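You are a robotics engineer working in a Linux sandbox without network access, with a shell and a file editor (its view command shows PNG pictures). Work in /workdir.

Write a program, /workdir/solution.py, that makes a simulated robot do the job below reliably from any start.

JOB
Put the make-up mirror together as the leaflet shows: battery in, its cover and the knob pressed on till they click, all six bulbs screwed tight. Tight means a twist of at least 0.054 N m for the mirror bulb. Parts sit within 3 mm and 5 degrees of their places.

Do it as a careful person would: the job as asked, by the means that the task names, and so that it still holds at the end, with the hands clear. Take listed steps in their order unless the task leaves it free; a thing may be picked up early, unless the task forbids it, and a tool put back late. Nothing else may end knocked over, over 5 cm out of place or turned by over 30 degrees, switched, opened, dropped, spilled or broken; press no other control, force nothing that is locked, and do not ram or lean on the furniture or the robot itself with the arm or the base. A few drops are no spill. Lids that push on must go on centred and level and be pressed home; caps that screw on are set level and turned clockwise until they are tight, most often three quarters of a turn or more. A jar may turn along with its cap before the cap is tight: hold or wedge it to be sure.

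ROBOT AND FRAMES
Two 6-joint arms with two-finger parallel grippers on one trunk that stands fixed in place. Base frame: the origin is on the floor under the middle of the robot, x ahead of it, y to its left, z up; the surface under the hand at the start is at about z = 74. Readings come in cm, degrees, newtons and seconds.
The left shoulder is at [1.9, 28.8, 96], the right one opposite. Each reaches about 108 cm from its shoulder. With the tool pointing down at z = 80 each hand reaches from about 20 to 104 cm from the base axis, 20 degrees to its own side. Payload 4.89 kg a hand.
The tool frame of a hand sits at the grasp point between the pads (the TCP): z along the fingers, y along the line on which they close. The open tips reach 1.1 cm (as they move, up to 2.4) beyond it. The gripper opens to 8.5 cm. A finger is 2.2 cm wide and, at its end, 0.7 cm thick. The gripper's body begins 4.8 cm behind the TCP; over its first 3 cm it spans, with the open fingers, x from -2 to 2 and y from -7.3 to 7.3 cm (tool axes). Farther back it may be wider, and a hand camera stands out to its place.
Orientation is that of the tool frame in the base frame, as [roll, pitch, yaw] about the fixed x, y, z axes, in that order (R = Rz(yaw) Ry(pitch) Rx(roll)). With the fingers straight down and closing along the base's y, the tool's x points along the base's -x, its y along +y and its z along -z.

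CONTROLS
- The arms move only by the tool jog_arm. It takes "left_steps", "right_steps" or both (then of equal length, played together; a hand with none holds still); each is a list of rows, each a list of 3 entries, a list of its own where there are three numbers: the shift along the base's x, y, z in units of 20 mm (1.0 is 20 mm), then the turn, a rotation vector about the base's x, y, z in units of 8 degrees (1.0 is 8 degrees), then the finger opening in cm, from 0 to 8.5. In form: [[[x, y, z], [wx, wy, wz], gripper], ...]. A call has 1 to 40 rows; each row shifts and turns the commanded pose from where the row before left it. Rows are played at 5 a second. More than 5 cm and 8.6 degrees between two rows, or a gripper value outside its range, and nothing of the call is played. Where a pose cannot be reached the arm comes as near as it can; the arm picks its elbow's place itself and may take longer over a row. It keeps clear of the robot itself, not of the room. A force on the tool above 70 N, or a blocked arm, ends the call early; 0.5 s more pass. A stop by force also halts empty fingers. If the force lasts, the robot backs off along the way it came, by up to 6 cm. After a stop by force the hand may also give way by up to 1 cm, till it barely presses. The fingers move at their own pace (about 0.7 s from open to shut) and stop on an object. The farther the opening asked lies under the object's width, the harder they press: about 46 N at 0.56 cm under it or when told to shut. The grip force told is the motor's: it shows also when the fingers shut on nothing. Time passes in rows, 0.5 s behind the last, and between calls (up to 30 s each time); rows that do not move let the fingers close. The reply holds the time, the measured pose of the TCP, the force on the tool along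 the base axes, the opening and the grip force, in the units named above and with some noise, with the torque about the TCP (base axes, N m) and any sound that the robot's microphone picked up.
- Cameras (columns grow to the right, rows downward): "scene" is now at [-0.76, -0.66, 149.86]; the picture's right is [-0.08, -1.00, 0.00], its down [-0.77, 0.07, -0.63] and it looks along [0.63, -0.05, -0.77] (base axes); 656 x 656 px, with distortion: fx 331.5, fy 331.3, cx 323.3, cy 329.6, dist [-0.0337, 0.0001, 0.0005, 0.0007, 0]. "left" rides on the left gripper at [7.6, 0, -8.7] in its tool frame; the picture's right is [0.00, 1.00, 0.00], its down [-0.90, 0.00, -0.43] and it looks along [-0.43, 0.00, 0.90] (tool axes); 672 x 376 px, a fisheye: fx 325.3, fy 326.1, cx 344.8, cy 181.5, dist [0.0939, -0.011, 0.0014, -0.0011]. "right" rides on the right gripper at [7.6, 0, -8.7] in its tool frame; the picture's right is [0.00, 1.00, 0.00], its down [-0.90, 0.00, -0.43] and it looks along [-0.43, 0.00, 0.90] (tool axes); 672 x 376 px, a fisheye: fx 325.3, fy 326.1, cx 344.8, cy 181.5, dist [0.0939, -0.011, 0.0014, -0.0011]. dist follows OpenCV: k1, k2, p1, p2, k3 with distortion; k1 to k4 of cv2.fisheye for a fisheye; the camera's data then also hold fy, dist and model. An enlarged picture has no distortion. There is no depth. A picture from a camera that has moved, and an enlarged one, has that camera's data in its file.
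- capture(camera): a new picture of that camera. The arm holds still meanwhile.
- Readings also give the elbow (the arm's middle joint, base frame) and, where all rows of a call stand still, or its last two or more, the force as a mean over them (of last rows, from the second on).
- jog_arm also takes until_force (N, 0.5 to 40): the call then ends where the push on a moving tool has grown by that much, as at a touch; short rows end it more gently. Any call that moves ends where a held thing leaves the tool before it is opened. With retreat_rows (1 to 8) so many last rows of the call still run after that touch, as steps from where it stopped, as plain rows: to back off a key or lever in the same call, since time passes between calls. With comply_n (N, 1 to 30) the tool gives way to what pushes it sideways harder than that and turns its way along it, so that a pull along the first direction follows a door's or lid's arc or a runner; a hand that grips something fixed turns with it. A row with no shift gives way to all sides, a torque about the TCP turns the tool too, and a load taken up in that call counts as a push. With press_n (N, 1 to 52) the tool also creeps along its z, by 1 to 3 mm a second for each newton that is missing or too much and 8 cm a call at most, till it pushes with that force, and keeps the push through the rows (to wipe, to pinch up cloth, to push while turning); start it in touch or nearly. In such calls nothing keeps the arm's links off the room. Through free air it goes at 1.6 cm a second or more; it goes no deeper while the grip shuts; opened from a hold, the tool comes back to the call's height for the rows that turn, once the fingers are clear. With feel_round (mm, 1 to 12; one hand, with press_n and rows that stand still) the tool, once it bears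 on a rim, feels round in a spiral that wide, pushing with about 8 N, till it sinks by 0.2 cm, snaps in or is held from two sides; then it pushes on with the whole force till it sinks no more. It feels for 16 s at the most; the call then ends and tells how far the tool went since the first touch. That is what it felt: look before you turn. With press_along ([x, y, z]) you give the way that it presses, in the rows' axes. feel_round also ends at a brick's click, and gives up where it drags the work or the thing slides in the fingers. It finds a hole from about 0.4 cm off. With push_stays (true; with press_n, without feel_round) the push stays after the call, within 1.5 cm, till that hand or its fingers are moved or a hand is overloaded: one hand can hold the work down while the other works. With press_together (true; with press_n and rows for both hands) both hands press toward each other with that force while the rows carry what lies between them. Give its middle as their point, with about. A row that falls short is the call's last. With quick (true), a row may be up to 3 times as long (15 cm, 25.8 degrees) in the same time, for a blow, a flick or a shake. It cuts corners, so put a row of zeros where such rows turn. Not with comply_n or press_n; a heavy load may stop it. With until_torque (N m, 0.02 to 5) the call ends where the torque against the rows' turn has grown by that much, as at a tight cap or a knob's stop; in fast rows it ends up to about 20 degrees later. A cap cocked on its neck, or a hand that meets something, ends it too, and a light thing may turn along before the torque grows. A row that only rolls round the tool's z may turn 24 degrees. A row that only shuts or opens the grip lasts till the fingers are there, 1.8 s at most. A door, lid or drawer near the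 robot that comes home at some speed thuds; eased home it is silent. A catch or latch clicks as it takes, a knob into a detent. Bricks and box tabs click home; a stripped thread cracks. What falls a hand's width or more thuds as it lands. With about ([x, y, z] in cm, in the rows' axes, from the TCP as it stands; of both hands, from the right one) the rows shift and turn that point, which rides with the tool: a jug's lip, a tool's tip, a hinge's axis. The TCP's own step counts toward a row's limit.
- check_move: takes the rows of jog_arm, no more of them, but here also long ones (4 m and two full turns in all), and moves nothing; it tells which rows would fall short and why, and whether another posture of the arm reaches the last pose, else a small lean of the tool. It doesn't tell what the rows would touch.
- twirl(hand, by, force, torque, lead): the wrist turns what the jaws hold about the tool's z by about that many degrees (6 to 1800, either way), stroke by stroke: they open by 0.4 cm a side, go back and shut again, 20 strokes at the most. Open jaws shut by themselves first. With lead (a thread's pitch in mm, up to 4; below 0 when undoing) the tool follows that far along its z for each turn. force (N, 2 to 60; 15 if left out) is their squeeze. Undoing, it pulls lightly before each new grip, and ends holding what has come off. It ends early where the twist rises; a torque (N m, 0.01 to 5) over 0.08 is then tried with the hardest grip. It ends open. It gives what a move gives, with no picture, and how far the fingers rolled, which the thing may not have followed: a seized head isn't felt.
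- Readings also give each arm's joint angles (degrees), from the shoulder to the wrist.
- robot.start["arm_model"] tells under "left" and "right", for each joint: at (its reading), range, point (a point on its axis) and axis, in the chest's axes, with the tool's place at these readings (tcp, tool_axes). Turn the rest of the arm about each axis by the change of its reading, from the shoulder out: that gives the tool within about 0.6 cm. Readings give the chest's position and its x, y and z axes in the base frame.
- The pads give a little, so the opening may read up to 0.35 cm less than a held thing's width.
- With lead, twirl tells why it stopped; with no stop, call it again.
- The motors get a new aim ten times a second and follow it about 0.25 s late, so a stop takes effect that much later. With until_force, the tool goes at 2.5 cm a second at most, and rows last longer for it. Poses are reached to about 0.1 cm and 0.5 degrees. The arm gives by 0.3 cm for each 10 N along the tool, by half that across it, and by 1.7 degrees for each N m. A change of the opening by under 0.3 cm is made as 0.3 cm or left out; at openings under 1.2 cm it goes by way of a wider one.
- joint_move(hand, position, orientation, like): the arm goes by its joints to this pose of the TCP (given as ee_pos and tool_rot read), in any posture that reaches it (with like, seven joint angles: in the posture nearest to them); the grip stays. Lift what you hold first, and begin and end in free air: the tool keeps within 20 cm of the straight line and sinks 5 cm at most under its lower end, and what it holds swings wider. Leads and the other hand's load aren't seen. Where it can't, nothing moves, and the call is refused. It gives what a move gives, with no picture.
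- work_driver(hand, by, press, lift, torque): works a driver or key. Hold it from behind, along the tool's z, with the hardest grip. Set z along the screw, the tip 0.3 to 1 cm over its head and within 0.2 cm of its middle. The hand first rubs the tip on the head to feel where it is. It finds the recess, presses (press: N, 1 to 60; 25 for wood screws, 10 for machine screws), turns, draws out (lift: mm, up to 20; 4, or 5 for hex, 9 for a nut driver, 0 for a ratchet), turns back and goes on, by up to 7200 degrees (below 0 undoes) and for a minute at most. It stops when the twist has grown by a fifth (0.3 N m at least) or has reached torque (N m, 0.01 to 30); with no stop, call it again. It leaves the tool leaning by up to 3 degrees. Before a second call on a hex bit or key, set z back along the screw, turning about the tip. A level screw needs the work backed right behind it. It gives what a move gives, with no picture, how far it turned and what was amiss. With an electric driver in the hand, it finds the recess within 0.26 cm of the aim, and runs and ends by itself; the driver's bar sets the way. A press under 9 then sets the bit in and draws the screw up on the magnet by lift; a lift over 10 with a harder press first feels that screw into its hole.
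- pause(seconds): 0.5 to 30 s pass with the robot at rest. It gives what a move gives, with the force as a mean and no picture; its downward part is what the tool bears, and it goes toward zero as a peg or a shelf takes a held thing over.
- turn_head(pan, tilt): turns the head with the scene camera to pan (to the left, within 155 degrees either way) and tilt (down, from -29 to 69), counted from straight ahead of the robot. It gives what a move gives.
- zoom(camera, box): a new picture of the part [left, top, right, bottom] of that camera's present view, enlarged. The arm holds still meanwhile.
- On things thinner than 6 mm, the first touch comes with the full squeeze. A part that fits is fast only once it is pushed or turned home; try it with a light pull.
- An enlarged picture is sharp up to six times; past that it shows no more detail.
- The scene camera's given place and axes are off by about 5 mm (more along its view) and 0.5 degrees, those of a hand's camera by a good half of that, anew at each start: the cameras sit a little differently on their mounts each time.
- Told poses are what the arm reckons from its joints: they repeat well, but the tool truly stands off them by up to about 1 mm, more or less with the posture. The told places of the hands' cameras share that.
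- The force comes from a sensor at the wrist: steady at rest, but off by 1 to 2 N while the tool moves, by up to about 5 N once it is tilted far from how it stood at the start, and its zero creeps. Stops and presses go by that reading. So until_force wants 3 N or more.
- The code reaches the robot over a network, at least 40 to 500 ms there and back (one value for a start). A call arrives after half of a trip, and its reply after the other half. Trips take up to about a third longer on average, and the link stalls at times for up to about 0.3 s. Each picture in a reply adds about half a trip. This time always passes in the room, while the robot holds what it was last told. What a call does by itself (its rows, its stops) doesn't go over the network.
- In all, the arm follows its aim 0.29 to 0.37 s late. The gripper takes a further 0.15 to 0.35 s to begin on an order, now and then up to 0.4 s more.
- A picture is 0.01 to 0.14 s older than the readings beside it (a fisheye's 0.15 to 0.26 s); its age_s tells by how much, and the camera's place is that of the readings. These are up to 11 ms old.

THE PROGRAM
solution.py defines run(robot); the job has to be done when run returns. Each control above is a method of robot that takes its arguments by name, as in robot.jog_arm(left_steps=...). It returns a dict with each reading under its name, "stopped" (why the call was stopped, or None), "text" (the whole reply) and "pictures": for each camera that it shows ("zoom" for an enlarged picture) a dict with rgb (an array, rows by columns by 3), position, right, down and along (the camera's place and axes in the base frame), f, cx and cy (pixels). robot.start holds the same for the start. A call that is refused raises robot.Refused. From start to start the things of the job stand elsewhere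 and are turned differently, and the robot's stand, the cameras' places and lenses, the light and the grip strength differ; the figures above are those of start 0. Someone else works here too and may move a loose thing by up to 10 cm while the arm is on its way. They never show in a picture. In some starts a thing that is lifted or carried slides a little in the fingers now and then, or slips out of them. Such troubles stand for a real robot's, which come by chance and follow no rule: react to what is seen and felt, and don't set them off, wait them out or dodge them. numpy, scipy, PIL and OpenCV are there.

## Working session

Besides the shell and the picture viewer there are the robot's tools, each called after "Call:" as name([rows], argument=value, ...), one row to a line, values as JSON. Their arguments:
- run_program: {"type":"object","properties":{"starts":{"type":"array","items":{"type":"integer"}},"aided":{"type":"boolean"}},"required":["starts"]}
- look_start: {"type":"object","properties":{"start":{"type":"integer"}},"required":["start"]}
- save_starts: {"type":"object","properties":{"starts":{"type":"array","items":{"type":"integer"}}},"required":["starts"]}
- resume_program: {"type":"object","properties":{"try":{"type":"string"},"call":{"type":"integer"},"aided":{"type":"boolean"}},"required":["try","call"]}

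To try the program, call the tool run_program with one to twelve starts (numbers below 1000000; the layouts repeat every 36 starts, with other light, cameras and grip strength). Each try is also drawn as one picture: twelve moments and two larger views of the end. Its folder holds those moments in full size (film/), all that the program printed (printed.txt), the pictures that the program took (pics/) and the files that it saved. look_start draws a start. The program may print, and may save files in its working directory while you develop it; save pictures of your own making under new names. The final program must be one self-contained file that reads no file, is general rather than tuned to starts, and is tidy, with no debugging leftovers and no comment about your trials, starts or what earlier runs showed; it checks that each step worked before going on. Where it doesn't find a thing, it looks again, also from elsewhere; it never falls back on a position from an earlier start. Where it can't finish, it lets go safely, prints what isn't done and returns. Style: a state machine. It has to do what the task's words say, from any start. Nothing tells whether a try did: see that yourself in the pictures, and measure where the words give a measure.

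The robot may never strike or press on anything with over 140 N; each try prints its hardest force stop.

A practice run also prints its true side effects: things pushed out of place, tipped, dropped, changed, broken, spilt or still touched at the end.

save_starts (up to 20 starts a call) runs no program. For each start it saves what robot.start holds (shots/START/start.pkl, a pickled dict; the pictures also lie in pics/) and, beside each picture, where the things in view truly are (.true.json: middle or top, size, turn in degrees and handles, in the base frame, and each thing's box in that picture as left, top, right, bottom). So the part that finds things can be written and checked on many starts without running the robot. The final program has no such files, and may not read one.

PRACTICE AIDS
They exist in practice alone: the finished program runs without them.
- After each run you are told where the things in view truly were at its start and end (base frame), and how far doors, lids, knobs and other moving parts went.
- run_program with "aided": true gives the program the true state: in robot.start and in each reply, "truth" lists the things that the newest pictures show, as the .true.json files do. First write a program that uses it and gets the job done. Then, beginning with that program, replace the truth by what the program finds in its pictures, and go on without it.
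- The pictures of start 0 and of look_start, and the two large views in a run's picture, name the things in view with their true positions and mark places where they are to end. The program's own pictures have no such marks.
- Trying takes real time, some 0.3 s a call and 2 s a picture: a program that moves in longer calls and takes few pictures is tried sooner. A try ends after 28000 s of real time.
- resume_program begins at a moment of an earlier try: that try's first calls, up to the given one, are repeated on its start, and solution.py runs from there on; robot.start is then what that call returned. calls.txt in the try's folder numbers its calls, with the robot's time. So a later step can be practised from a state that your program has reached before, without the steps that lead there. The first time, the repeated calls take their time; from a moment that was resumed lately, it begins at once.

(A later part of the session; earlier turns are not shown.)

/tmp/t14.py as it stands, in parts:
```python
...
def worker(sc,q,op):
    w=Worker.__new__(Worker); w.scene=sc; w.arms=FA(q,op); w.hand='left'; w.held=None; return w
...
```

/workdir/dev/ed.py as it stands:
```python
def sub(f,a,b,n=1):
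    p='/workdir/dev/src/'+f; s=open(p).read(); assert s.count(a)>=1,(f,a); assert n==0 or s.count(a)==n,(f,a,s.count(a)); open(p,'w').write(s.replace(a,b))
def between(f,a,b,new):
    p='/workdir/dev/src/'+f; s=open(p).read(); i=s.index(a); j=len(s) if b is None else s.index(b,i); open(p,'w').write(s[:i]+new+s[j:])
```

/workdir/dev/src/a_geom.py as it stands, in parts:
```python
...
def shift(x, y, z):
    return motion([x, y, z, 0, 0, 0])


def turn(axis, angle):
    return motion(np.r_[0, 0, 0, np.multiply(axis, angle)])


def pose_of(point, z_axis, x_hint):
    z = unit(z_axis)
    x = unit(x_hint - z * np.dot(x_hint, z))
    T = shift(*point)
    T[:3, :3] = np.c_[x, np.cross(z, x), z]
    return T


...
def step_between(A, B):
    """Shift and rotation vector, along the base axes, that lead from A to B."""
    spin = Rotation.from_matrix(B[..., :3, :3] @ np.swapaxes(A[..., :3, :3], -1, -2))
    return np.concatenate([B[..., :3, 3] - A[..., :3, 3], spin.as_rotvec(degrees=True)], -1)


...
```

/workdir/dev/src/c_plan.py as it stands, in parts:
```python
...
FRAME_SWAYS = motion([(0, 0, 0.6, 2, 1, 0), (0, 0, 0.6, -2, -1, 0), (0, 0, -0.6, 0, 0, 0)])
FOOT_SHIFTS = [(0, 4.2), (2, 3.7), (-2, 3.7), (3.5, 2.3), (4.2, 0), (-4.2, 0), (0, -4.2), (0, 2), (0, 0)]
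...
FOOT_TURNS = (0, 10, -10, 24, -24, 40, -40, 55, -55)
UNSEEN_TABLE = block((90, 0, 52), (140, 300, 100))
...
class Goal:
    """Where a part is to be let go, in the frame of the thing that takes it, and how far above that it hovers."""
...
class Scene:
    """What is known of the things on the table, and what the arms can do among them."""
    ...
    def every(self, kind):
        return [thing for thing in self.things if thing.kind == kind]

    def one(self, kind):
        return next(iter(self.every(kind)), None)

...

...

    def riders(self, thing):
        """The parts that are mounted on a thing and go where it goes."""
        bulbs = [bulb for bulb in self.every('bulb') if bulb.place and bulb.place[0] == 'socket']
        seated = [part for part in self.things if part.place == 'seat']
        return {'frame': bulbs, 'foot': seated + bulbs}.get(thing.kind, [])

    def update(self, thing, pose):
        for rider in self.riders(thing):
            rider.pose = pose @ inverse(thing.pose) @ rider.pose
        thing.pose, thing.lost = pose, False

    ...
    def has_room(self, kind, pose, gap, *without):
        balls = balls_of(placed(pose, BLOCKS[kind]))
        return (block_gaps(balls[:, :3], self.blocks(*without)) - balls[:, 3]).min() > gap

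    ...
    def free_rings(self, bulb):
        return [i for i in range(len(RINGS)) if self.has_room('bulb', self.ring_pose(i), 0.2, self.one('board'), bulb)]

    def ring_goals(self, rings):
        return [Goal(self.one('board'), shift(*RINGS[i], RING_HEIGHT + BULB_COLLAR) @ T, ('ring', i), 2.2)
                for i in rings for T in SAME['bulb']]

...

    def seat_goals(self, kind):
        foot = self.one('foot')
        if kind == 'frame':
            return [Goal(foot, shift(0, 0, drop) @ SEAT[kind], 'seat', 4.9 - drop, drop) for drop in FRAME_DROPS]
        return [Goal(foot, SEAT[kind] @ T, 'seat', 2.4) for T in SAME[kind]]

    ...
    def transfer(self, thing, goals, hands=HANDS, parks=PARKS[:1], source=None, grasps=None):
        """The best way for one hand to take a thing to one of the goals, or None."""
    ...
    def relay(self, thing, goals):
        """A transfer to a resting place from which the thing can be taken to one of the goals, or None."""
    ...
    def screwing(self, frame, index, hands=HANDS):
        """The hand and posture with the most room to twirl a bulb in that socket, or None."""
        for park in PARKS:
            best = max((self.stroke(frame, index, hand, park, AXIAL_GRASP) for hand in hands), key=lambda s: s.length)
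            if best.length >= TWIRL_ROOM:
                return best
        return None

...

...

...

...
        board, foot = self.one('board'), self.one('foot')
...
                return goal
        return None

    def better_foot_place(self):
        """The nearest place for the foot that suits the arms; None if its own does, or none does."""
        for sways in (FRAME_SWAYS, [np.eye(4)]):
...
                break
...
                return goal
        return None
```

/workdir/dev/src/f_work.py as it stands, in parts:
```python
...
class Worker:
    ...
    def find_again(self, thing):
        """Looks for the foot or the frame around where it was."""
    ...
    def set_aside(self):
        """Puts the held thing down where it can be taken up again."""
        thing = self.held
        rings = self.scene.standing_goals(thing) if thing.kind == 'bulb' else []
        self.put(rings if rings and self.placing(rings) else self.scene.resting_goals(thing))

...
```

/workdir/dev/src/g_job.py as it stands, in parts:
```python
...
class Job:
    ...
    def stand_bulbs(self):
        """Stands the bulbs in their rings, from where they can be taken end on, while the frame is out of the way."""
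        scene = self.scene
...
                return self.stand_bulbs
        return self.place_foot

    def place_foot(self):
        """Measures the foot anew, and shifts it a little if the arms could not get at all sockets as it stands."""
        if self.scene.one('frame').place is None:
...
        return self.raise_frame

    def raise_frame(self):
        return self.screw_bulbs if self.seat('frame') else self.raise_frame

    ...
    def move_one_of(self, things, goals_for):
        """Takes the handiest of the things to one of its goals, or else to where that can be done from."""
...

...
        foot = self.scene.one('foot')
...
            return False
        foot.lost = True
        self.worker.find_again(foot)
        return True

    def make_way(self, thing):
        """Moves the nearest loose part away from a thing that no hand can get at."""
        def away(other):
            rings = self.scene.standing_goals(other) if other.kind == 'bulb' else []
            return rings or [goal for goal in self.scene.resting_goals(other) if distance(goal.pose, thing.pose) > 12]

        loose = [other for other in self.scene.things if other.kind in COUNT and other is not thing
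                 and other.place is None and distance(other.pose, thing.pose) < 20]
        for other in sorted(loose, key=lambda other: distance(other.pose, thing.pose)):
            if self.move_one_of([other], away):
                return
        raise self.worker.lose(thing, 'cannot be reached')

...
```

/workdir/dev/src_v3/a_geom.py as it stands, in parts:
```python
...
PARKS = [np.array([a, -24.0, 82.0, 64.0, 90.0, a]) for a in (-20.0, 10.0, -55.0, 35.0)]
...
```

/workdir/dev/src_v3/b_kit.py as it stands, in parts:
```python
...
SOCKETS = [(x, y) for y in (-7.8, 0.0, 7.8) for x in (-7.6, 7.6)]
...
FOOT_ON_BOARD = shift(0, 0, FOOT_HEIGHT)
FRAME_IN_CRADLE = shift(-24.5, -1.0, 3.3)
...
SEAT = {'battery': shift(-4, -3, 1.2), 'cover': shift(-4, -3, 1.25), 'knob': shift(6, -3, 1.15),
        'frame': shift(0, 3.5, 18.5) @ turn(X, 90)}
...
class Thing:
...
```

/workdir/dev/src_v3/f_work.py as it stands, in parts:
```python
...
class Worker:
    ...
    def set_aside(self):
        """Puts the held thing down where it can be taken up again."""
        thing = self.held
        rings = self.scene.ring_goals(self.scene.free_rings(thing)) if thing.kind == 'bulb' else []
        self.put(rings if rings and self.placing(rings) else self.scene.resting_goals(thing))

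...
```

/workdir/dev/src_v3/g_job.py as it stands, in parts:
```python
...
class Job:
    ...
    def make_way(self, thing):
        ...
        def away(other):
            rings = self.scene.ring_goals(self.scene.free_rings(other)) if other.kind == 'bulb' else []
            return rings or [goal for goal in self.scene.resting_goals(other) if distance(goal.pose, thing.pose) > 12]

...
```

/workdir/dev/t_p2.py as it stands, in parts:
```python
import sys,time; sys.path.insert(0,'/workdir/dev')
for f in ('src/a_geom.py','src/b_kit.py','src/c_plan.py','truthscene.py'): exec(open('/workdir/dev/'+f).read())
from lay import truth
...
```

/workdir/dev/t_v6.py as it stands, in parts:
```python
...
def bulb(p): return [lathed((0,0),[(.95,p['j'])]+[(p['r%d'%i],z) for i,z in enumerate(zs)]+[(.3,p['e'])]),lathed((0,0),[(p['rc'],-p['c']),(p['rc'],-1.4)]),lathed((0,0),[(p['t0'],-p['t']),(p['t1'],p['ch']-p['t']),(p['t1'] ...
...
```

```bash
cd /workdir; python - <<'E'
exec(open('dev/ed.py').read())
between('c_plan.py',"    def suits_the_arms",None,'''    def can_move(self, thing, goals):
        return bool(self.transfer(thing, goals, parks=PARKS) or self.relay(thing, goals))

    def suits_the_arms(self, sways):
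        """Whether the frame can be stood in the foot, and all its sockets got at however it sways."""
        standing = self.one('foot').pose @ SEAT['frame']
        return (all(self.screwing(standing @ sway, index) for sway in sways for index in range(len(SOCKETS)))
                and self.can_move(self.one('frame'), self.seat_goals('frame')))

    def frees_a_bulb(self):
        return any(self.can_move(bulb, self.standing_goals(bulb)) for bulb in self.lying_bulbs())

    def foot_place(self, turns, shifts, wanted):
        """The first of these places for the foot that gives a scene as wanted, or None."""
        board, foot = self.one('board'), self.one('foot')
        for angle, (x, y) in product(turns, shifts):
            goal, trial = Goal(board, FOOT_ON_BOARD @ shift(x, y, 0) @ turn(Z, angle)), deepcopy(self)
            trial.update(trial.one('foot'), goal.pose)
            if (np.abs(step_between(foot.pose, goal.pose)).max() > 1
                    and self.has_room('foot', shift(0, 0, 0.8) @ goal.pose, 0.2, foot)
                    and wanted(trial) and self.transfer(foot, [goal], parks=PARKS)):
                return goal
        return None

    def better_foot_place(self):
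        """The nearest place for the foot that suits the arms; None if its own does, or none does."""
        for sways in (FRAME_SWAYS, [np.eye(4)]):
            if self.suits_the_arms(sways):
                break
            if goal := self.foot_place(FOOT_TURNS, FOOT_SHIFTS, lambda trial: trial.suits_the_arms(sways)):
                return goal
        return None
''')
sub('c_plan.py','''    def seat_goals(self, kind):''','''    def standing_goals(self, bulb):
        return self.ring_goals(self.free_rings(bulb))

    def seat_goals(self, kind):''')
sub('c_plan.py','''    def riders(self, thing):''','''    def lying_bulbs(self):
        return [bulb for bulb in self.every('bulb') if bulb.place is None]

    def riders(self, thing):''')
sub('c_plan.py',"FOOT_TURNS = ","FOOT_ASIDE = [(3, -3), (0, -4.2), (4.2, 0), (-3, -3)]     # away from a bulb that lies behind it\nFOOT_TURNS = ")
between('g_job.py',"        if self.scene.one('frame').place is None:\n            lying","    def raise_frame",'''        scene = self.scene
        if scene.one('frame').place is None and scene.lying_bulbs():
            if (self.move_one_of(scene.lying_bulbs(), scene.standing_goals)
                    or self.shift_foot(scene.foot_place([0], FOOT_ASIDE, Scene.frees_a_bulb))):
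                return self.stand_bulbs
        return self.place_foot

    def place_foot(self):
        """Measures the foot anew, and shifts it a little if the arms could not get at all sockets as it stands."""
        if self.scene.one('frame').place is None:
            self.worker.find_again(self.scene.one('foot'))
            self.shift_foot(self.scene.better_foot_place())
        return self.raise_frame

''')
sub('g_job.py','''    def make_way(self, thing):''','''    def shift_foot(self, goal):
        """Takes the foot to a goal, if there is one, and tells whether it did."""
        foot = self.scene.one('foot')
        if goal is None or not self.move_one_of([foot], lambda _: [goal]):
            return False
        foot.lost = True
        self.worker.find_again(foot)
        return True

    def make_way(self, thing):''')
sub('g_job.py',"rings = self.scene.ring_goals(self.scene.free_rings(other)) if","rings = self.scene.standing_goals(other) if")
sub('f_work.py',"rings = self.scene.ring_goals(self.scene.free_rings(thing)) if","rings = self.scene.standing_goals(thing) if")
E
sed -i 's/sc.suits_the_arms(sc.one(.foot.).pose,FRAME_SWAYS)/sc.suits_the_arms(FRAME_SWAYS)/' /tmp/t25.py; python /tmp/t25.py 0 | sort; python - <<'E'
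exec(open('/workdir/dev/lib.py').read())
sc=Scene(); board=shift(83.1,6,74.8)@turn(Z,-135); foot=board@FOOT_ON_BOARD
sc.things+=[Thing('board',board),Thing('foot',foot),Thing('frame',board@FRAME_IN_CRADLE),Thing('leaflet',board@shift(-2,25,-.8))]+[Thing(k,foot@SEAT[k],'seat') for k in ('battery','cover','knob')]
b=Thing('bulb',board@pose_of((-9.5,8.7,1.7),(0.9,0.5,0),Z)); sc.things.append(b)
t=time.time(); print(sc.frees_a_bulb()); g=sc.foot_place([0],FOOT_ASIDE,Scene.frees_a_bulb); print(g and g.offset[:3,3],time.time()-t)
E
dev/build.sh; rm -rf dev/src_v4; cp -r dev/src dev/src_v4
```

```text
-135 79.6 2.5 stay strict True left cost 2.16 tilt 15 drop 0.9 1s
-135 83.1 -1.1 stay strict True left cost 3.48 tilt 10 drop 1.5 1s
-135 83.1 20.1 stay strict True left cost 2.37 tilt 15 drop 0.9 1s
-135 83.1 6 stay strict True left cost 2.57 tilt 15 drop 0.9 1s
-135 86.7 2.5 stay strict True left cost 5.82 tilt 2 drop 0.3 1s
-90 39.5 18 [0. 2.] 55 strict True right cost 2.39 tilt 15 drop 0.9 5s
-90 44.5 18 [2.  3.7] 0 strict True left cost 2.06 tilt 15 drop 0.9 2s
-90 44.5 53 [0.  4.2] -40 strict True left cost 1.38 tilt 15 drop 0.9 2s
-90 49.5 13 stay strict True left cost 2.06 tilt 15 drop 0.9 1s
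-90 49.5 53 [0.  4.2] -40 strict True left cost 1.39 tilt 15 drop 0.9 3s
-90 54.5 13 stay strict True left cost 2.25 tilt 20 drop 0.3 2s
-90 54.5 53 [0.  4.2] 0 strict True left cost 2.09 tilt 15 drop 0.9 1s
-90 59.5 18 stay strict True left cost 2.31 tilt 15 drop 0.9 2s
False
[ 3.  -3.   1.6] 0.4572782516479492
2257 solution.py
```

Call:
run_program(starts=[14,38,36,40,43,46,48,121,52,54,91,77], aided=true)

```text
start 14: the program ran to its end; ended at 1805 s after 638 calls; force stops 0; side effects: none; picture: runs/027_start14/film.png
truly, at the start (base frame, cm): mirror battery middle [38.1, 48.7, 75.8], turned 138.0 degrees; mirror frame middle [45.0, 82.5, 78.7], turned -90.0 degrees; battery cover middle [33.0, 34.4, 76.0], turned 14.0 degrees; dimmer knob middle [37.8, 64.0, 75.6], turned -84.0 degrees; mirror bulb middle [33.7, 57.4, 76.5], turned 118.0 degrees; mirror bulb middle [52.9, 30.2, 76.5], turned 114.0 degrees; mirror bulb middle [40.5, 22.1, 75.7], turned -114.0 degrees; mirror bulb middle [53.0, 39.2, 76.5], turned 67.0 degrees; mirror bulb middle [49.9, 20.3, 75.5], turned -79.0 degrees; mirror bulb middle [72.0, 25.2, 75.7], turned 153.0 degrees; mirror foot middle [49.5, 58.0, 77.4], turned -90.0 degrees; mirror parts board middle [45.5, 59.0, 76.0], turned -90.0 degrees; mirror leaflet middle [75.4, 61.1, 87.3], turned -93.0 degrees
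truly, at the end (base frame, cm): mirror frame middle [51.8, 56.8, 91.4], turned -114.0 degrees; battery cover middle [48.4, 62.8, 77.7], turned 66.0 degrees; dimmer knob middle [44.3, 53.7, 77.5], turned -138.0 degrees; mirror bulb middle [46.0, 51.1, 87.0], turned -110.0 degrees; mirror bulb middle [52.0, 65.0, 94.8], turned 61.0 degrees; mirror bulb middle [52.2, 65.0, 87.0], turned 69.0 degrees; mirror bulb middle [45.7, 51.2, 102.6], turned -113.0 degrees; mirror bulb middle [51.9, 65.1, 102.6], turned -115.0 degrees; mirror bulb middle [45.8, 51.1, 94.8], turned -114.0 degrees
stand_bulbs: the bulb lies differently from what was planned for
The mirror is put together.

start 38: the program ran to its end; ended at 1948 s after 692 calls; force stops 0; side effects: none; picture: runs/027_start38/film.png
truly, at the start (base frame, cm): mirror battery middle [31.9, 1.5, 75.8], turned -114.0 degrees; mirror frame middle [45.0, 37.5, 78.7], turned -90.0 degrees; battery cover middle [40.5, -13.5, 76.0], turned -105.0 degrees; dimmer knob middle [32.7, 10.8, 75.6], turned -179.0 degrees; mirror bulb middle [33.1, -10.0, 76.5], turned -108.0 degrees; mirror bulb middle [36.9, -21.5, 76.5], turned 30.0 degrees; mirror bulb middle [52.9, -12.0, 76.5], turned -7.0 degrees; mirror bulb middle [60.7, 4.2, 76.5], turned -62.0 degrees; mirror bulb middle [58.8, -12.0, 76.5], turned 113.0 degrees; mirror bulb middle [60.0, -20.5, 76.5], turned -106.0 degrees; mirror leaflet middle [75.8, 13.5, 87.3], turned -91.0 degrees; mirror foot middle [49.5, 13.0, 77.4], turned -90.0 degrees; mirror parts board middle [45.5, 14.0, 76.0], turned -90.0 degrees
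truly, at the end (base frame, cm): mirror frame middle [52.1, 13.0, 91.4], turned -90.0 degrees; battery cover middle [46.6, 17.0, 77.7], turned -90.0 degrees; dimmer knob middle [46.6, 7.0, 77.5], turned -169.0 degrees; mirror bulb middle [48.9, 20.6, 94.8], turned 89.0 degrees; mirror bulb middle [49.1, 5.4, 87.0], turned -88.0 degrees; mirror bulb middle [49.1, 20.6, 87.0], turned -88.0 degrees; mirror bulb middle [48.9, 5.4, 94.8], turned 90.0 degrees; mirror bulb middle [48.7, 20.6, 102.6], turned -90.0 degrees; mirror bulb middle [48.7, 5.4, 102.6], turned 90.0 degrees
The mirror is put together.

start 36: the program ran to its end; ended at 1983 s after 620 calls; force stops 0; side effects: none; picture: runs/027_start36/film.png
truly, at the start (base frame, cm): mirror battery middle [73.4, 12.6, 75.8], turned -20.0 degrees; mirror frame middle [93.7, 23.0, 78.7], turned -135.0 degrees; battery cover middle [54.2, -5.1, 76.0], turned 63.0 degrees; dimmer knob middle [55.9, 8.2, 75.3], turned -31.0 degrees; mirror bulb middle [65.7, -3.1, 76.5], turned 74.0 degrees; mirror bulb middle [43.4, -13.9, 75.7], turned 101.0 degrees; mirror bulb middle [64.8, -18.2, 76.5], turned 159.0 degrees; mirror bulb middle [79.9, -11.0, 76.5], turned -134.0 degrees; mirror bulb middle [70.7, -28.5, 75.5], turned -7.0 degrees; mirror bulb middle [51.7, -28.6, 75.5], turned -32.0 degrees; mirror parts board middle [77.4, 6.0, 76.0], turned -135.0 degrees; mirror foot middle [79.6, 2.5, 77.4], turned -135.0 degrees
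truly, at the end (base frame, cm): mirror frame middle [81.5, 0.7, 91.4], turned -135.0 degrees; battery cover middle [80.3, 7.4, 77.7], turned 45.0 degrees; dimmer knob middle [73.3, 0.4, 77.5], turned -46.0 degrees; mirror bulb middle [74.0, -2.6, 87.0], turned -132.0 degrees; mirror bulb middle [84.5, 8.3, 94.8], turned -136.0 degrees; mirror bulb middle [84.4, 8.5, 102.6], turned -134.0 degrees; mirror bulb middle [73.7, -2.3, 102.6], turned -135.0 degrees; mirror bulb middle [84.7, 8.2, 87.0], turned -131.0 degrees; mirror bulb middle [73.8, -2.5, 94.8], turned 50.0 degrees
The mirror is put together.

start 40: the program ran to its end; ended at 1713 s after 621 calls; force stops 0; side effects: none; picture: runs/027_start40/film.png
truly, at the start (base frame, cm): mirror battery middle [73.6, 24.2, 75.8], turned 80.0 degrees; mirror frame middle [97.2, 33.6, 78.7], turned -135.0 degrees; battery cover middle [57.1, 6.5, 76.0], turned 147.0 degrees; dimmer knob middle [58.9, 18.3, 75.3], turned 143.0 degrees; mirror bulb middle [68.3, 1.6, 76.6], turned 180.0 degrees; mirror bulb middle [49.4, -6.0, 75.7], turned 32.0 degrees; mirror bulb middle [73.9, -11.2, 76.3], turned -106.0 degrees; mirror bulb middle [75.8, 0.8, 76.5], turned 55.0 degrees; mirror bulb middle [59.6, -15.4, 75.7], turned -51.0 degrees; mirror bulb middle [54.7, -10.8, 75.7], turned -57.0 degrees; mirror parts board middle [81.0, 16.6, 76.0], turned -135.0 degrees; mirror foot middle [83.1, 13.1, 77.4], turned -135.0 degrees
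truly, at the end (base frame, cm): mirror frame middle [85.0, 11.3, 91.4], turned -135.0 degrees; battery cover middle [83.9, 18.0, 77.7], turned -135.0 degrees; dimmer knob middle [76.9, 11.0, 77.5], turned 85.0 degrees; mirror bulb middle [88.1, 19.0, 94.8], turned 46.0 degrees; mirror bulb middle [77.4, 8.2, 94.8], turned 48.0 degrees; mirror bulb middle [77.2, 8.4, 102.6], turned -107.0 degrees; mirror bulb middle [88.0, 19.1, 102.6], turned 50.0 degrees; mirror bulb middle [77.5, 8.1, 87.0], turned -107.0 degrees; mirror bulb middle [88.3, 18.8, 87.0], turned -133.0 degrees
The mirror is put together.

start 43: the program ran to its end; ended at 1806 s after 594 calls; force stops 0; side effects: none; picture: runs/027_start43/film.png
truly, at the start (base frame, cm): mirror battery middle [57.7, 17.6, 75.6], turned -161.0 degrees; mirror frame middle [97.2, 33.6, 78.7], turned -135.0 degrees; battery cover middle [71.2, -18.9, 75.8], turned -75.0 degrees; dimmer knob middle [74.1, 18.2, 75.6], turned 179.0 degrees; mirror bulb middle [75.1, 28.2, 76.5], turned 66.0 degrees; mirror bulb middle [56.9, -3.9, 76.5], turned 67.0 degrees; mirror bulb middle [48.5, -3.5, 75.7], turned 169.0 degrees; mirror bulb middle [76.6, -8.5, 76.5], turned -73.0 degrees; mirror bulb middle [67.1, -10.4, 76.7], turned 64.0 degrees; mirror bulb middle [53.9, -9.7, 75.7], turned 57.0 degrees; mirror parts board middle [81.0, 16.6, 76.0], turned -135.0 degrees; mirror foot middle [83.1, 13.1, 77.4], turned -135.0 degrees; mirror leaflet middle [102.2, -4.6, 87.3], turned -135.0 degrees
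truly, at the end (base frame, cm): mirror frame middle [84.9, 11.2, 91.4], turned -135.0 degrees; battery cover middle [83.9, 18.0, 77.7], turned -135.0 degrees; dimmer knob middle [76.8, 10.9, 77.5], turned 164.0 degrees; mirror bulb middle [88.0, 18.9, 94.8], turned 45.0 degrees; mirror bulb middle [77.3, 8.1, 94.8], turned -135.0 degrees; mirror bulb middle [88.2, 18.7, 87.0], turned 44.0 degrees; mirror bulb middle [77.2, 8.2, 102.6], turned 35.0 degrees; mirror bulb middle [87.9, 19.0, 102.6], turned 48.0 degrees; mirror bulb middle [77.5, 7.9, 87.0], turned 41.0 degrees
stand_bulbs: the bulb lies differently from what was planned for
The mirror is put together.

start 46: the program ran to its end; ended at 1874 s after 617 calls; force stops 0; side effects: none; picture: runs/027_start46/film.png
truly, at the start (base frame, cm): mirror battery middle [72.2, 22.5, 75.8], turned 111.0 degrees; mirror frame middle [97.2, 26.5, 78.7], turned -135.0 degrees; battery cover middle [47.6, -9.8, 75.9], turned -70.0 degrees; dimmer knob middle [63.6, 2.5, 75.6], turned 123.0 degrees; mirror bulb middle [67.1, 18.1, 76.5], turned 93.0 degrees; mirror bulb middle [57.4, -1.1, 76.5], turned 55.0 degrees; mirror bulb middle [70.4, -21.0, 76.5], turned 73.0 degrees; mirror bulb middle [74.9, -16.8, 76.5], turned 74.0 degrees; mirror bulb middle [71.9, -34.4, 75.7], turned 118.0 degrees; mirror bulb middle [53.0, -18.8, 75.7], turned -71.0 degrees; mirror parts board middle [81.0, 9.5, 76.0], turned -135.0 degrees; mirror foot middle [83.1, 6.0, 77.4], turned -135.0 degrees
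truly, at the end (base frame, cm): mirror frame middle [85.1, 4.2, 91.4], turned -135.0 degrees; battery cover middle [83.9, 10.9, 77.7], turned 45.0 degrees; dimmer knob middle [76.9, 3.8, 77.5], turned 128.0 degrees; mirror bulb middle [88.2, 11.9, 94.8], turned -136.0 degrees; mirror bulb middle [77.6, 0.9, 87.0], turned -133.0 degrees; mirror bulb middle [77.4, 1.1, 94.8], turned 44.0 degrees; mirror bulb middle [88.0, 12.0, 102.6], turned 45.0 degrees; mirror bulb middle [88.3, 11.7, 87.0], turned -138.0 degrees; mirror bulb middle [77.3, 1.2, 102.6], turned 41.0 degrees
The mirror is put together.

start 48: the program ran to its end; ended at 1792 s after 606 calls; force stops 0; side effects: none; picture: runs/027_start48/film.png
truly, at the start (base frame, cm): mirror battery middle [60.7, 2.2, 75.8], turned 91.0 degrees; mirror frame middle [97.2, 26.5, 78.7], turned -135.0 degrees; battery cover middle [56.6, -6.2, 76.0], turned 168.0 degrees; dimmer knob middle [50.6, 2.7, 75.4], turned -179.0 degrees; mirror bulb middle [69.2, 8.6, 76.5], turned -85.0 degrees; mirror bulb middle [43.7, -19.1, 75.7], turned 20.0 degrees; mirror bulb middle [62.9, -11.6, 76.5], turned -84.0 degrees; mirror bulb middle [87.4, -10.4, 75.7], turned -8.0 degrees; mirror bulb middle [71.4, -14.9, 77.8], turned -135.0 degrees; mirror bulb middle [59.0, -29.0, 75.5], turned 103.0 degrees; mirror parts board middle [81.0, 9.5, 76.0], turned -135.0 degrees; mirror foot middle [83.1, 6.0, 77.4], turned -135.0 degrees
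truly, at the end (base frame, cm): mirror frame middle [85.0, 4.2, 91.4], turned -135.0 degrees; battery cover middle [83.8, 10.9, 77.7], turned -135.0 degrees; dimmer knob middle [76.8, 3.8, 77.5], turned 122.0 degrees; mirror bulb middle [88.1, 11.9, 94.8], turned 45.0 degrees; mirror bulb middle [77.2, 1.2, 102.6], turned 44.0 degrees; mirror bulb middle [77.3, 1.1, 94.8], turned 47.0 degrees; mirror bulb middle [88.2, 11.7, 87.0], turned -135.0 degrees; mirror bulb middle [87.9, 12.0, 102.6], turned -132.0 degrees; mirror bulb middle [77.5, 1.0, 87.0], turned -137.0 degrees
stand_bulbs: the bulb is not where it was
The mirror is put together.

start 121: the program ran to its end; ended at 1718 s after 578 calls; force stops 0; side effects: none; picture: runs/027_start121/film.png
truly, at the start (base frame, cm): mirror battery middle [38.4, 42.4, 75.8], turned -18.0 degrees; mirror frame middle [45.0, 82.5, 78.7], turned -90.0 degrees; battery cover middle [33.0, 34.2, 76.0], turned -15.0 degrees; dimmer knob middle [29.7, 63.2, 75.6], turned -103.0 degrees; mirror bulb middle [36.8, 55.7, 76.5], turned -39.0 degrees; mirror bulb middle [38.1, 23.5, 76.5], turned 27.0 degrees; mirror bulb middle [63.4, 29.2, 75.7], turned 163.0 degrees; mirror bulb middle [62.5, 36.3, 75.7], turned -24.0 degrees; mirror bulb middle [59.3, 19.3, 75.5], turned -91.0 degrees; mirror bulb middle [48.2, 11.2, 75.5], turned 179.0 degrees; mirror foot middle [49.5, 58.0, 77.4], turned -90.0 degrees; mirror parts board middle [45.5, 59.0, 76.0], turned -90.0 degrees; mirror leaflet middle [74.9, 68.8, 87.3], turned -90.0 degrees
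truly, at the end (base frame, cm): mirror frame middle [52.0, 56.8, 91.4], turned -114.0 degrees; battery cover middle [48.5, 62.7, 77.7], turned 66.0 degrees; dimmer knob middle [44.4, 53.5, 77.5], turned -159.0 degrees; mirror bulb middle [46.1, 51.1, 87.0], turned 43.0 degrees; mirror bulb middle [52.1, 65.1, 102.6], turned 72.0 degrees; mirror bulb middle [46.0, 51.1, 94.8], turned 65.0 degrees; mirror bulb middle [45.9, 51.2, 102.6], turned 66.0 degrees; mirror bulb middle [52.3, 64.9, 87.0], turned -113.0 degrees; mirror bulb middle [52.2, 65.0, 94.8], turned 65.0 degrees
The mirror is put together.

start 52: the program ran to its end; ended at 1919 s after 667 calls; force stops 0; side effects: none; picture: runs/027_start52/film.png
truly, at the start (base frame, cm): mirror battery middle [75.2, 22.1, 75.8], turned 131.0 degrees; mirror frame middle [93.7, 23.0, 78.7], turned -135.0 degrees; battery cover middle [70.8, -27.0, 75.7], turned 32.0 degrees; dimmer knob middle [59.7, -4.7, 75.6], turned 106.0 degrees; mirror bulb middle [56.5, -0.7, 76.5], turned 19.0 degrees; mirror bulb middle [49.9, -4.5, 76.5], turned -163.0 degrees; mirror bulb middle [53.6, -22.3, 75.7], turned -41.0 degrees; mirror bulb middle [76.9, -19.8, 75.8], turned -32.0 degrees; mirror bulb middle [66.3, -21.5, 76.5], turned 29.0 degrees; mirror bulb middle [51.1, -10.5, 76.5], turned 119.0 degrees; mirror parts board middle [77.4, 6.0, 76.0], turned -135.0 degrees; mirror foot middle [79.5, 2.5, 77.4], turned -135.0 degrees
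truly, at the end (base frame, cm): mirror frame middle [81.4, 0.6, 91.4], turned -134.0 degrees; battery cover middle [80.2, 7.4, 77.7], turned 45.0 degrees; dimmer knob middle [73.2, 0.3, 77.5], turned 111.0 degrees; mirror bulb middle [84.4, 8.3, 94.8], turned 46.0 degrees; mirror bulb middle [73.9, -2.7, 87.0], turned -125.0 degrees; mirror bulb middle [73.8, -2.6, 94.8], turned 45.0 degrees; mirror bulb middle [84.3, 8.4, 102.6], turned -135.0 degrees; mirror bulb middle [84.6, 8.1, 87.0], turned -131.0 degrees; mirror bulb middle [73.7, -2.5, 102.6], turned 37.0 degrees
The mirror is put together.

start 54: the program ran to its end; ended at 1834 s after 606 calls; force stops 0; side effects: none; picture: runs/027_start54/film.png
truly, at the start (base frame, cm): mirror battery middle [72.8, 20.5, 75.8], turned 150.0 degrees; mirror frame middle [97.2, 33.6, 78.7], turned -135.0 degrees; battery cover middle [56.4, 0.9, 76.0], turned -139.0 degrees; dimmer knob middle [73.9, 28.5, 75.6], turned 7.0 degrees; mirror bulb middle [64.4, 13.3, 76.5], turned -82.0 degrees; mirror bulb middle [62.8, -15.1, 76.5], turned 102.0 degrees; mirror bulb middle [62.2, -4.0, 76.5], turned 82.0 degrees; mirror bulb middle [92.5, 7.2, 76.5], turned 81.0 degrees; mirror bulb middle [57.6, -8.5, 76.5], turned 27.0 degrees; mirror bulb middle [70.6, -18.3, 75.7], turned 82.0 degrees; mirror parts board middle [81.0, 16.6, 76.0], turned -135.0 degrees; mirror foot middle [83.1, 13.1, 77.4], turned -135.0 degrees
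truly, at the end (base frame, cm): mirror frame middle [85.0, 11.3, 91.4], turned -135.0 degrees; battery cover middle [83.8, 18.0, 77.7], turned -135.0 degrees; dimmer knob middle [76.8, 10.9, 77.5], turned -8.0 degrees; mirror bulb middle [87.9, 19.0, 102.6], turned 46.0 degrees; mirror bulb middle [77.2, 8.2, 102.6], turned -132.0 degrees; mirror bulb middle [77.5, 8.0, 87.0], turned 44.0 degrees; mirror bulb middle [77.3, 8.1, 94.8], turned 46.0 degrees; mirror bulb middle [88.2, 18.8, 87.0], turned -130.0 degrees; mirror bulb middle [88.1, 18.9, 94.8], turned 54.0 degrees
stand_bulbs: the bulb lies differently from what was planned for
The mirror is put together.

start 91: the program ran to its end; ended at 1730 s after 641 calls; force stops 0; side effects: none; picture: runs/027_start91/film.png
truly, at the start (base frame, cm): mirror battery middle [80.4, 16.7, 75.8], turned -82.0 degrees; mirror frame middle [97.2, 19.4, 78.7], turned -135.0 degrees; battery cover middle [47.1, -18.1, 75.8], turned -11.0 degrees; dimmer knob middle [74.2, 5.0, 75.6], turned -178.0 degrees; mirror bulb middle [62.7, 7.5, 76.5], turned 56.0 degrees; mirror bulb middle [60.9, -35.3, 75.5], turned -164.0 degrees; mirror bulb middle [62.6, -19.2, 76.5], turned -113.0 degrees; mirror bulb middle [94.7, -4.1, 76.5], turned 143.0 degrees; mirror bulb middle [56.0, -7.3, 76.5], turned 113.0 degrees; mirror bulb middle [58.7, -24.9, 76.5], turned 69.0 degrees; mirror parts board middle [81.0, 2.5, 76.0], turned -135.0 degrees
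truly, at the end (base frame, cm): mirror frame middle [84.7, -2.9, 91.4], turned -134.0 degrees; battery cover middle [83.6, 3.9, 77.7], turned 46.0 degrees; dimmer knob middle [76.6, -3.3, 77.5], turned 167.0 degrees; mirror bulb middle [77.0, -5.9, 102.6], turned 50.0 degrees; mirror bulb middle [87.9, 4.7, 87.0], turned 46.0 degrees; mirror bulb middle [87.8, 4.8, 94.8], turned -137.0 degrees; mirror bulb middle [77.1, -6.1, 94.8], turned -132.0 degrees; mirror bulb middle [77.3, -6.2, 87.0], turned 43.0 degrees; mirror bulb middle [87.6, 5.0, 102.6], turned -134.0 degrees
insert_battery: the battery is no longer held
raise_frame: the left hand was stopped on its way: stopped in row 7 (left hand): the held thing left the tool; the commanded pose is now the measured one
recover: the frame is no longer held
The mirror is put together.

start 77: the program ran to its end; ended at 1893 s after 616 calls; force stops 0; side effects: none; picture: runs/027_start77/film.png
truly, at the start (base frame, cm): mirror battery middle [54.9, 6.7, 75.7], turned 102.0 degrees; mirror frame middle [97.2, 26.5, 78.7], turned -135.0 degrees; battery cover middle [65.4, -8.6, 76.0], turned -47.0 degrees; dimmer knob middle [76.4, 22.3, 75.6], turned -92.0 degrees; mirror bulb middle [60.4, 2.9, 76.5], turned 105.0 degrees; mirror bulb middle [52.6, -15.4, 75.7], turned -45.0 degrees; mirror bulb middle [40.6, -10.8, 75.5], turned -9.0 degrees; mirror bulb middle [90.2, -8.5, 75.7], turned -56.0 degrees; mirror bulb middle [72.7, -23.9, 75.7], turned 16.0 degrees; mirror bulb middle [62.2, -23.9, 75.7], turned -53.0 degrees; mirror parts board middle [81.0, 9.5, 76.0], turned -135.0 degrees; mirror foot middle [83.1, 6.0, 77.4], turned -135.0 degrees
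truly, at the end (base frame, cm): mirror frame middle [84.9, 4.2, 91.4], turned -135.0 degrees; battery cover middle [83.9, 11.0, 77.7], turned 46.0 degrees; dimmer knob middle [76.8, 3.9, 77.5], turned -106.0 degrees; mirror bulb middle [88.0, 11.9, 94.8], turned -136.0 degrees; mirror bulb middle [77.3, 1.1, 94.8], turned 47.0 degrees; mirror bulb middle [88.2, 11.7, 87.0], turned 45.0 degrees; mirror bulb middle [77.2, 1.2, 102.6], turned 48.0 degrees; mirror bulb middle [87.9, 12.0, 102.6], turned -137.0 degrees; mirror bulb middle [77.5, 0.9, 87.0], turned -113.0 degrees
stand_bulbs: the bulb is not where it was
The mirror is put together.
```

```bash
cd /workdir; cat runs/027_*/notes.txt | grep TEXT | cut -d' ' -f4- | sed 's/[-0-9.]\+/N/g' | cut -c1-150 | sort | uniq -c | sort -rn | head -20; grep -H -E "strayed|stopped" runs/027_*/notes.txt | grep -v TEXT | cut -c6-260; cat runs/027_*/notes.txt | grep -o "heard[^']*'" | sed 's/[-0-9.]\+/N/g' | sort | uniq -c; grep -h "end cpu" runs/027_*/notes.txt | tr '\n' ';'
```

```text
    825 N times; it has an f, cx and cy of its own
    513 strokes: N
    387 taken
     88 stopped in row N (left hand): the force on the tool changed by as much as was asked; the commanded pose now lies on the row's line, as far along as th
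     34 stopped in row N (right hand): the force on the tool changed by as much as was asked; the commanded pose now lies on the row's line, as far along as t
     15 stopped in row N (left hand): it sank and bears again, or is held from two sides; the commanded pose is now the measured one
      5 stopped in row N (right hand): it sank and bears again, or is held from two sides; the commanded pose is now the measured one
      1 stopped in row N (left hand): the held thing left the tool; the commanded pose is now the measured one
027_start121/notes.txt:205 c94 stopped stopped in row 2 (left hand): it sank and bears again, or is held from two sides; the commanded pose is now the measured one
027_start121/notes.txt:342 c153 stopped stopped in row 2 (left hand): it sank and bears again, or is held from two sides; the commanded pose is now the measured one
027_start121/notes.txt:572 c250 stopped stopped in row 2 (left hand): it sank and bears again, or is held from two sides; the commanded pose is now the measured one
027_start14/notes.txt:240 c116 stopped stopped in row 2 (left hand): it sank and bears again, or is held from two sides; the commanded pose is now the measured one
027_start14/notes.txt:445 c200 stopped stopped in row 2 (right hand): it sank and bears again, or is held from two sides; the commanded pose is now the measured one
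027_start14/notes.txt:627 c281 stopped stopped in row 2 (left hand): it sank and bears again, or is held from two sides; the commanded pose is now the measured one
027_start36/notes.txt:234 c92 stopped stopped in row 2 (right hand): it sank and bears again, or is held from two sides; the commanded pose is now the measured one
027_start38/notes.txt:653 c281 stopped stopped in row 2 (left hand): it sank and bears again, or is held from two sides; the commanded pose is now the measured one
027_start40/notes.txt:192 c92 stopped stopped in row 2 (right hand): it sank and bears again, or is held from two sides; the commanded pose is now the measured one
027_start40/notes.txt:493 c217 stopped stopped in row 2 (left hand): it sank and bears again, or is held from two sides; the commanded pose is now the measured one
027_start43/notes.txt:625 c253 stopped stopped in row 2 (left hand): it sank and bears again, or is held from two sides; the commanded pose is now the measured one
027_start46/notes.txt:644 c258 stopped stopped in row 2 (left hand): it sank and bears again, or is held from two sides; the commanded pose is now the measured one
027_start48/notes.txt:222 c98 stopped stopped in row 2 (right hand): it sank and bears again, or is held from two sides; the commanded pose is now the measured one
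027_start52/notes.txt:668 c267 stopped stopped in row 2 (left hand): it sank and bears again, or is held from two sides; the commanded pose is now the measured one
027_start54/notes.txt:701 c272 stopped stopped in row 2 (left hand): it sank and bears again, or is held from two sides; the commanded pose is now the measured one
027_start77/notes.txt:229 c99 stopped stopped in row 2 (left hand): it sank and bears again, or is held from two sides; the commanded pose is now the measured one
027_start77/notes.txt:535 c216 stopped stopped in row 2 (right hand): it sank and bears again, or is held from two sides; the commanded pose is now the measured one
027_start77/notes.txt:712 c278 stopped stopped in row 2 (left hand): it sank and bears again, or is held from two sides; the commanded pose is now the measured one
027_start91/notes.txt:304 c139 stopped stopped in row 2 (left hand): it sank and bears again, or is held from two sides; the commanded pose is now the measured one
027_start91/notes.txt:394 c178 stopped stopped in row 2 (left hand): it sank and bears again, or is held from two sides; the commanded pose is now the measured one
027_start91/notes.txt:626 c283 stopped stopped in row 7 (left hand): the held thing left the tool; the commanded pose is now the measured one
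027_start91/notes.txt:626 c283 SETBACK raise_frame the left hand was stopped on its way: stopped in row 7 (left hand): the held thing left the tool; the commanded pose is now the measured one
     24 heard: snap'
1717 c578 end cpu 86;1805 c638 end cpu 96;1982 c620 end cpu 70;1948 c692 end cpu 74;1712 c621 end cpu 66;1805 c594 end cpu 68;1873 c617 end cpu 70;1792 c606 end cpu 64;1919 c667 end cpu 73;1834 c606 end cpu 70;1892 c616 end cpu 70;1729 c641 end cpu 73;
```

```bash
cd /workdir; grep -n -B6 -A8 "SETBACK" runs/027_start91/notes.txt | grep -v TEXT | cut -c1-190
```

```text
45-83 c42 recognise battery 0.92 [80.39 16.56 75.80]@97 |bat err [-0.01 -0.14 0.00] tilt 0/0 #16
46-83 c42 things |foo err [-0.03 -0.06 -0.00] tilt 0/0 |fra err [0.07 -0.12 -0.00] tilt 0/0 |lea err [0.00 0.08 0.00] tilt 0/0 |cov err [-0.26 -0.01 -0.06] tilt 7/6 |bul err [-0.14 0.03 0.10
47-83 c42 take battery left 1.23 1.00 1.00 -20.00 seat
49-101 c47 again battery 0.87 [-0.04 0.14 0.11 0.21 -2.12 0.19] |bat err [-0.05 0.01 0.11] tilt 0/2 #17
50-110 c51 gripped battery 0.00 30.70 [-0.30 -0.10 -0.30]
51:110 c51 SETBACK insert_battery the battery is no longer held
53-118 c54 survey [-10.72 -14.65] #18
55-118 c55 recognise battery 0.87 [75.49 10.61 75.80]@97 |bat err [-0.11 -0.09 0.00] tilt 0/0 #19
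56-118 c55 take battery left 0.25 0.00 1.00 -20.00 seat
58-126 c59 again battery 0.85 [0.07 0.06 0.00 0.00 0.00 -0.47] |bat err [-0.04 -0.03 0.00] tilt 0/0 #20
59-132 c62 gripped battery 3.18 38.10 [-0.20 0.50 0.60]
--
209-614 c276 again frame 0.79 [-0.05 0.04 0.00 0.00 0.00 0.06] |fra err [0.02 -0.08 -0.00] tilt 0/0 #61
210-622 c280 gripped frame 3.99 37.80 [-0.30 2.10 2.70]
212-624 c282 held frame 0.76 0.78 [-0.04 -0.01 -0.02 0.01 0.05 0.05] [-0.01 -0.05 -0.09 -0.00 0.17 -0.02] |fra err [-0.07 -0.12 -0.12] tilt 0/0 |fra err [-0.01 -0.12 -0.06] tilt 0/0 #62
214-626 c283 stopped stopped in row 7 (left hand): the held thing left the tool; the commanded pose is now the measured one
215:626 c283 SETBACK raise_frame the left hand was stopped on its way: stopped in row 7 (left hand): the held thing left the tool; the commanded pose is now the measured one
216:626 c283 SETBACK recover the frame is no longer held
218-632 c286 find again frame 0.79 |fra err [0.01 -0.09 -0.00] tilt 0/0 #63
220-637 c288 find again foot 0.81 |foo err [-0.04 -0.07 -0.00] tilt 0/0 #64
221-637 c288 take frame left 3.70 0.25 1.00 -20.00 seat
223-646 c292 again frame 0.79 [-0.02 -0.05 0.00 0.00 0.00 -0.01] |fra err [-0.01 -0.14 -0.00] tilt 0/0 #65
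224-654 c297 gripped frame 3.95 37.80 [-0.60 3.30 1.50]
```

```bash
cd /workdir; grep -rh "the twist at" runs/0[01]*/printed.txt runs/0[01]*/notes.txt | grep -v "the twist at t'" | cut -c1-420 | head -8; cat runs/027_*/notes.txt | grep twirled | sed 's/.*twirled . //; s/|.*//' | sed 's/120, //g' | cut -c1-80 | sed 's/(\([0-9]\)[0-9],/(\1x,/' | sort | uniq -c | sort -rn | head -30
```

```text
twirl | 139.2 [88.88, 24.21, 83.96] [-178.4, 1.6, -172.3] F [-0.4, -0.4, -0.3] T [0.07, -0.06, -0.01] op 4.92 0.1 q [2.7, 56.4, 0.0, 51.0, 109.3, 88.8, 10.4] the twist at the wrist rose to the torque asked for []
     >> ['fingers rolled: 160.0', 'strokes: 4', 'stopped: the twist at the wrist rose to the torque asked for']
twirl | 152.0 [88.89, 24.2, 83.99] [-178.4, 1.8, -173.8] F [0.1, -0.4, -0.1] T [0.07, 0.02, -0.02] op 4.92 0.1 q [2.6, 56.3, 0.0, 51.1, 109.4, 88.7, 8.9] the twist at the wrist rose to the torque asked for []
     >> ['fingers rolled: 1.0', 'strokes: 2', 'stopped: the twist at the wrist rose to the torque asked for']
537 c223 twirl 360 the twist at the wrist rose to the torque asked for [0.30 -0.40 -0.60 -1.30 -0.70 76.10] [] [-0.10 0.15 -0.88] |bul err [-1.25 -0.14 -0.11] tilt 90/90 |fra err [-0.08 -0.15 -0.11] tilt 90/90
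537 c224 clock: 537.1|left_ee_pos: [52.83, 25.56, 87.14]|left_tool_rot: [-91.2, -61.6, -88.5]|left_ft_force: [-0.7, 4.0, 2.3]|left_mean force: [-0.86, 4.26, 2.34]|left_wrist_torque: [0.09, 0.23, -0.42]|left_opening: 4.88|left_gripper_force: 0.0|left_joint angles: [7.9, 21.6, 0.0, 144.9, 76.0, -98.3, -28.3]|left_elbow: [21.41, 39.19, 135.49]|right_ee_pos: [37.28, -39.1, 132.59]|right_tool_rot: [-177.8, 5.5, -179.7]|ri
702 c265 twirl 360 the twist at the wrist rose to the torque asked for [-0.30 -0.20 0.40 0.80 0.70 46.80] [] [-0.07 0.13 -1.06] |bul err [-1.17 -0.19 -0.07] tilt 90/89 |fra err [-0.08 -0.13 -0.06] tilt 90/89
702 c266 clock: 702.4|left_ee_pos: [52.98, 10.27, 102.76]|left_tool_rot: [-89.7, -33.4, -89.8]|left_ft_force: [-0.7, 4.3, 2.5]|left_mean force: [-0.59, 4.17, 2.46]|left_wrist_torque: [0.09, 0.28, -0.48]|left_opening: 4.95|left_gripper_force: 0.1|left_joint angles: [34.5, 9.2, 0.0, 120.9, 40.5, -124.8, -56.8]|left_elbow: [11.22, 37.6, 137.89]|right_ee_pos: [37.28, -39.1, 132.59]|right_tool_rot: [-177.8, 5.5, -179.7]|r
     27 [(3x, 'the twist at t'), (1, 'the twist at t')] 1.08 [] 
     10 [(4x, 'the twist at t'), (1, 'the twist at t')] 1.08 [] 
      9 [(3x, 'the twist at t'), (0, 'the twist at t')] 1.08 [] 
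      6 [(2x, 'the twist at t'), (1, 'the twist at t')] 1.07 [] 
      2 [(7x, 'the twist at t'), (1, 'the twist at t')] 1.06 [] 
      2 [(2x, 'the twist at t'), (0, 'the twist at t')] 1.07 [] 
      1 [(8, 'the twist at t'), (1, 'the twist at t')] 1.14 [] 
      1 [(8, 'the twist at t'), (0, 'the twist at t')] 1.16 [] 
      1 [(7x, 'the twist at t'), (1, 'the twist at t')] 1.12 [] 
      1 [(7x, 'the twist at t'), (0, 'the twist at t')] 1.08 [] 
      1 [(4x, 'the twist at t'), (1, 'the twist at t')] 1.09 [] 
      1 [(4x, 'the twist at t'), (0, 'the twist at t')] 1.09 [] 
      1 [(4x, 'the twist at t'), (0, 'the twist at t')] 1.08 [] 
      1 [(3x, 'the twist at t'), (8, 'the twist at t')] 1.09 [] 
      1 [(3x, 'the twist at t'), (7, 'the twist at t')] 1.09 [] 
      1 [(3x, 'the twist at t'), (6, 'the twist at t')] 1.09 [] 
      1 [(3x, 'the twist at t'), (1, 'the twist at t')] 1.20 [] 
      1 [(3x, 'the twist at t'), (1, 'the twist at t')] 1.07 [] 
      1 [(1x, 'the twist at t'), (1, 'the twist at t')] 1.20 [] 
      1 [(1x, 'the twist at t'), (1, 'the twist at t')] 1.07 [] 
      1 [(0, 'the twist at t'), (1, 'the twist at t')] 1.09 [] 
      1 [(0, 'the twist at t'), (0, 'the twist at t')] 1.15 [] 
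```

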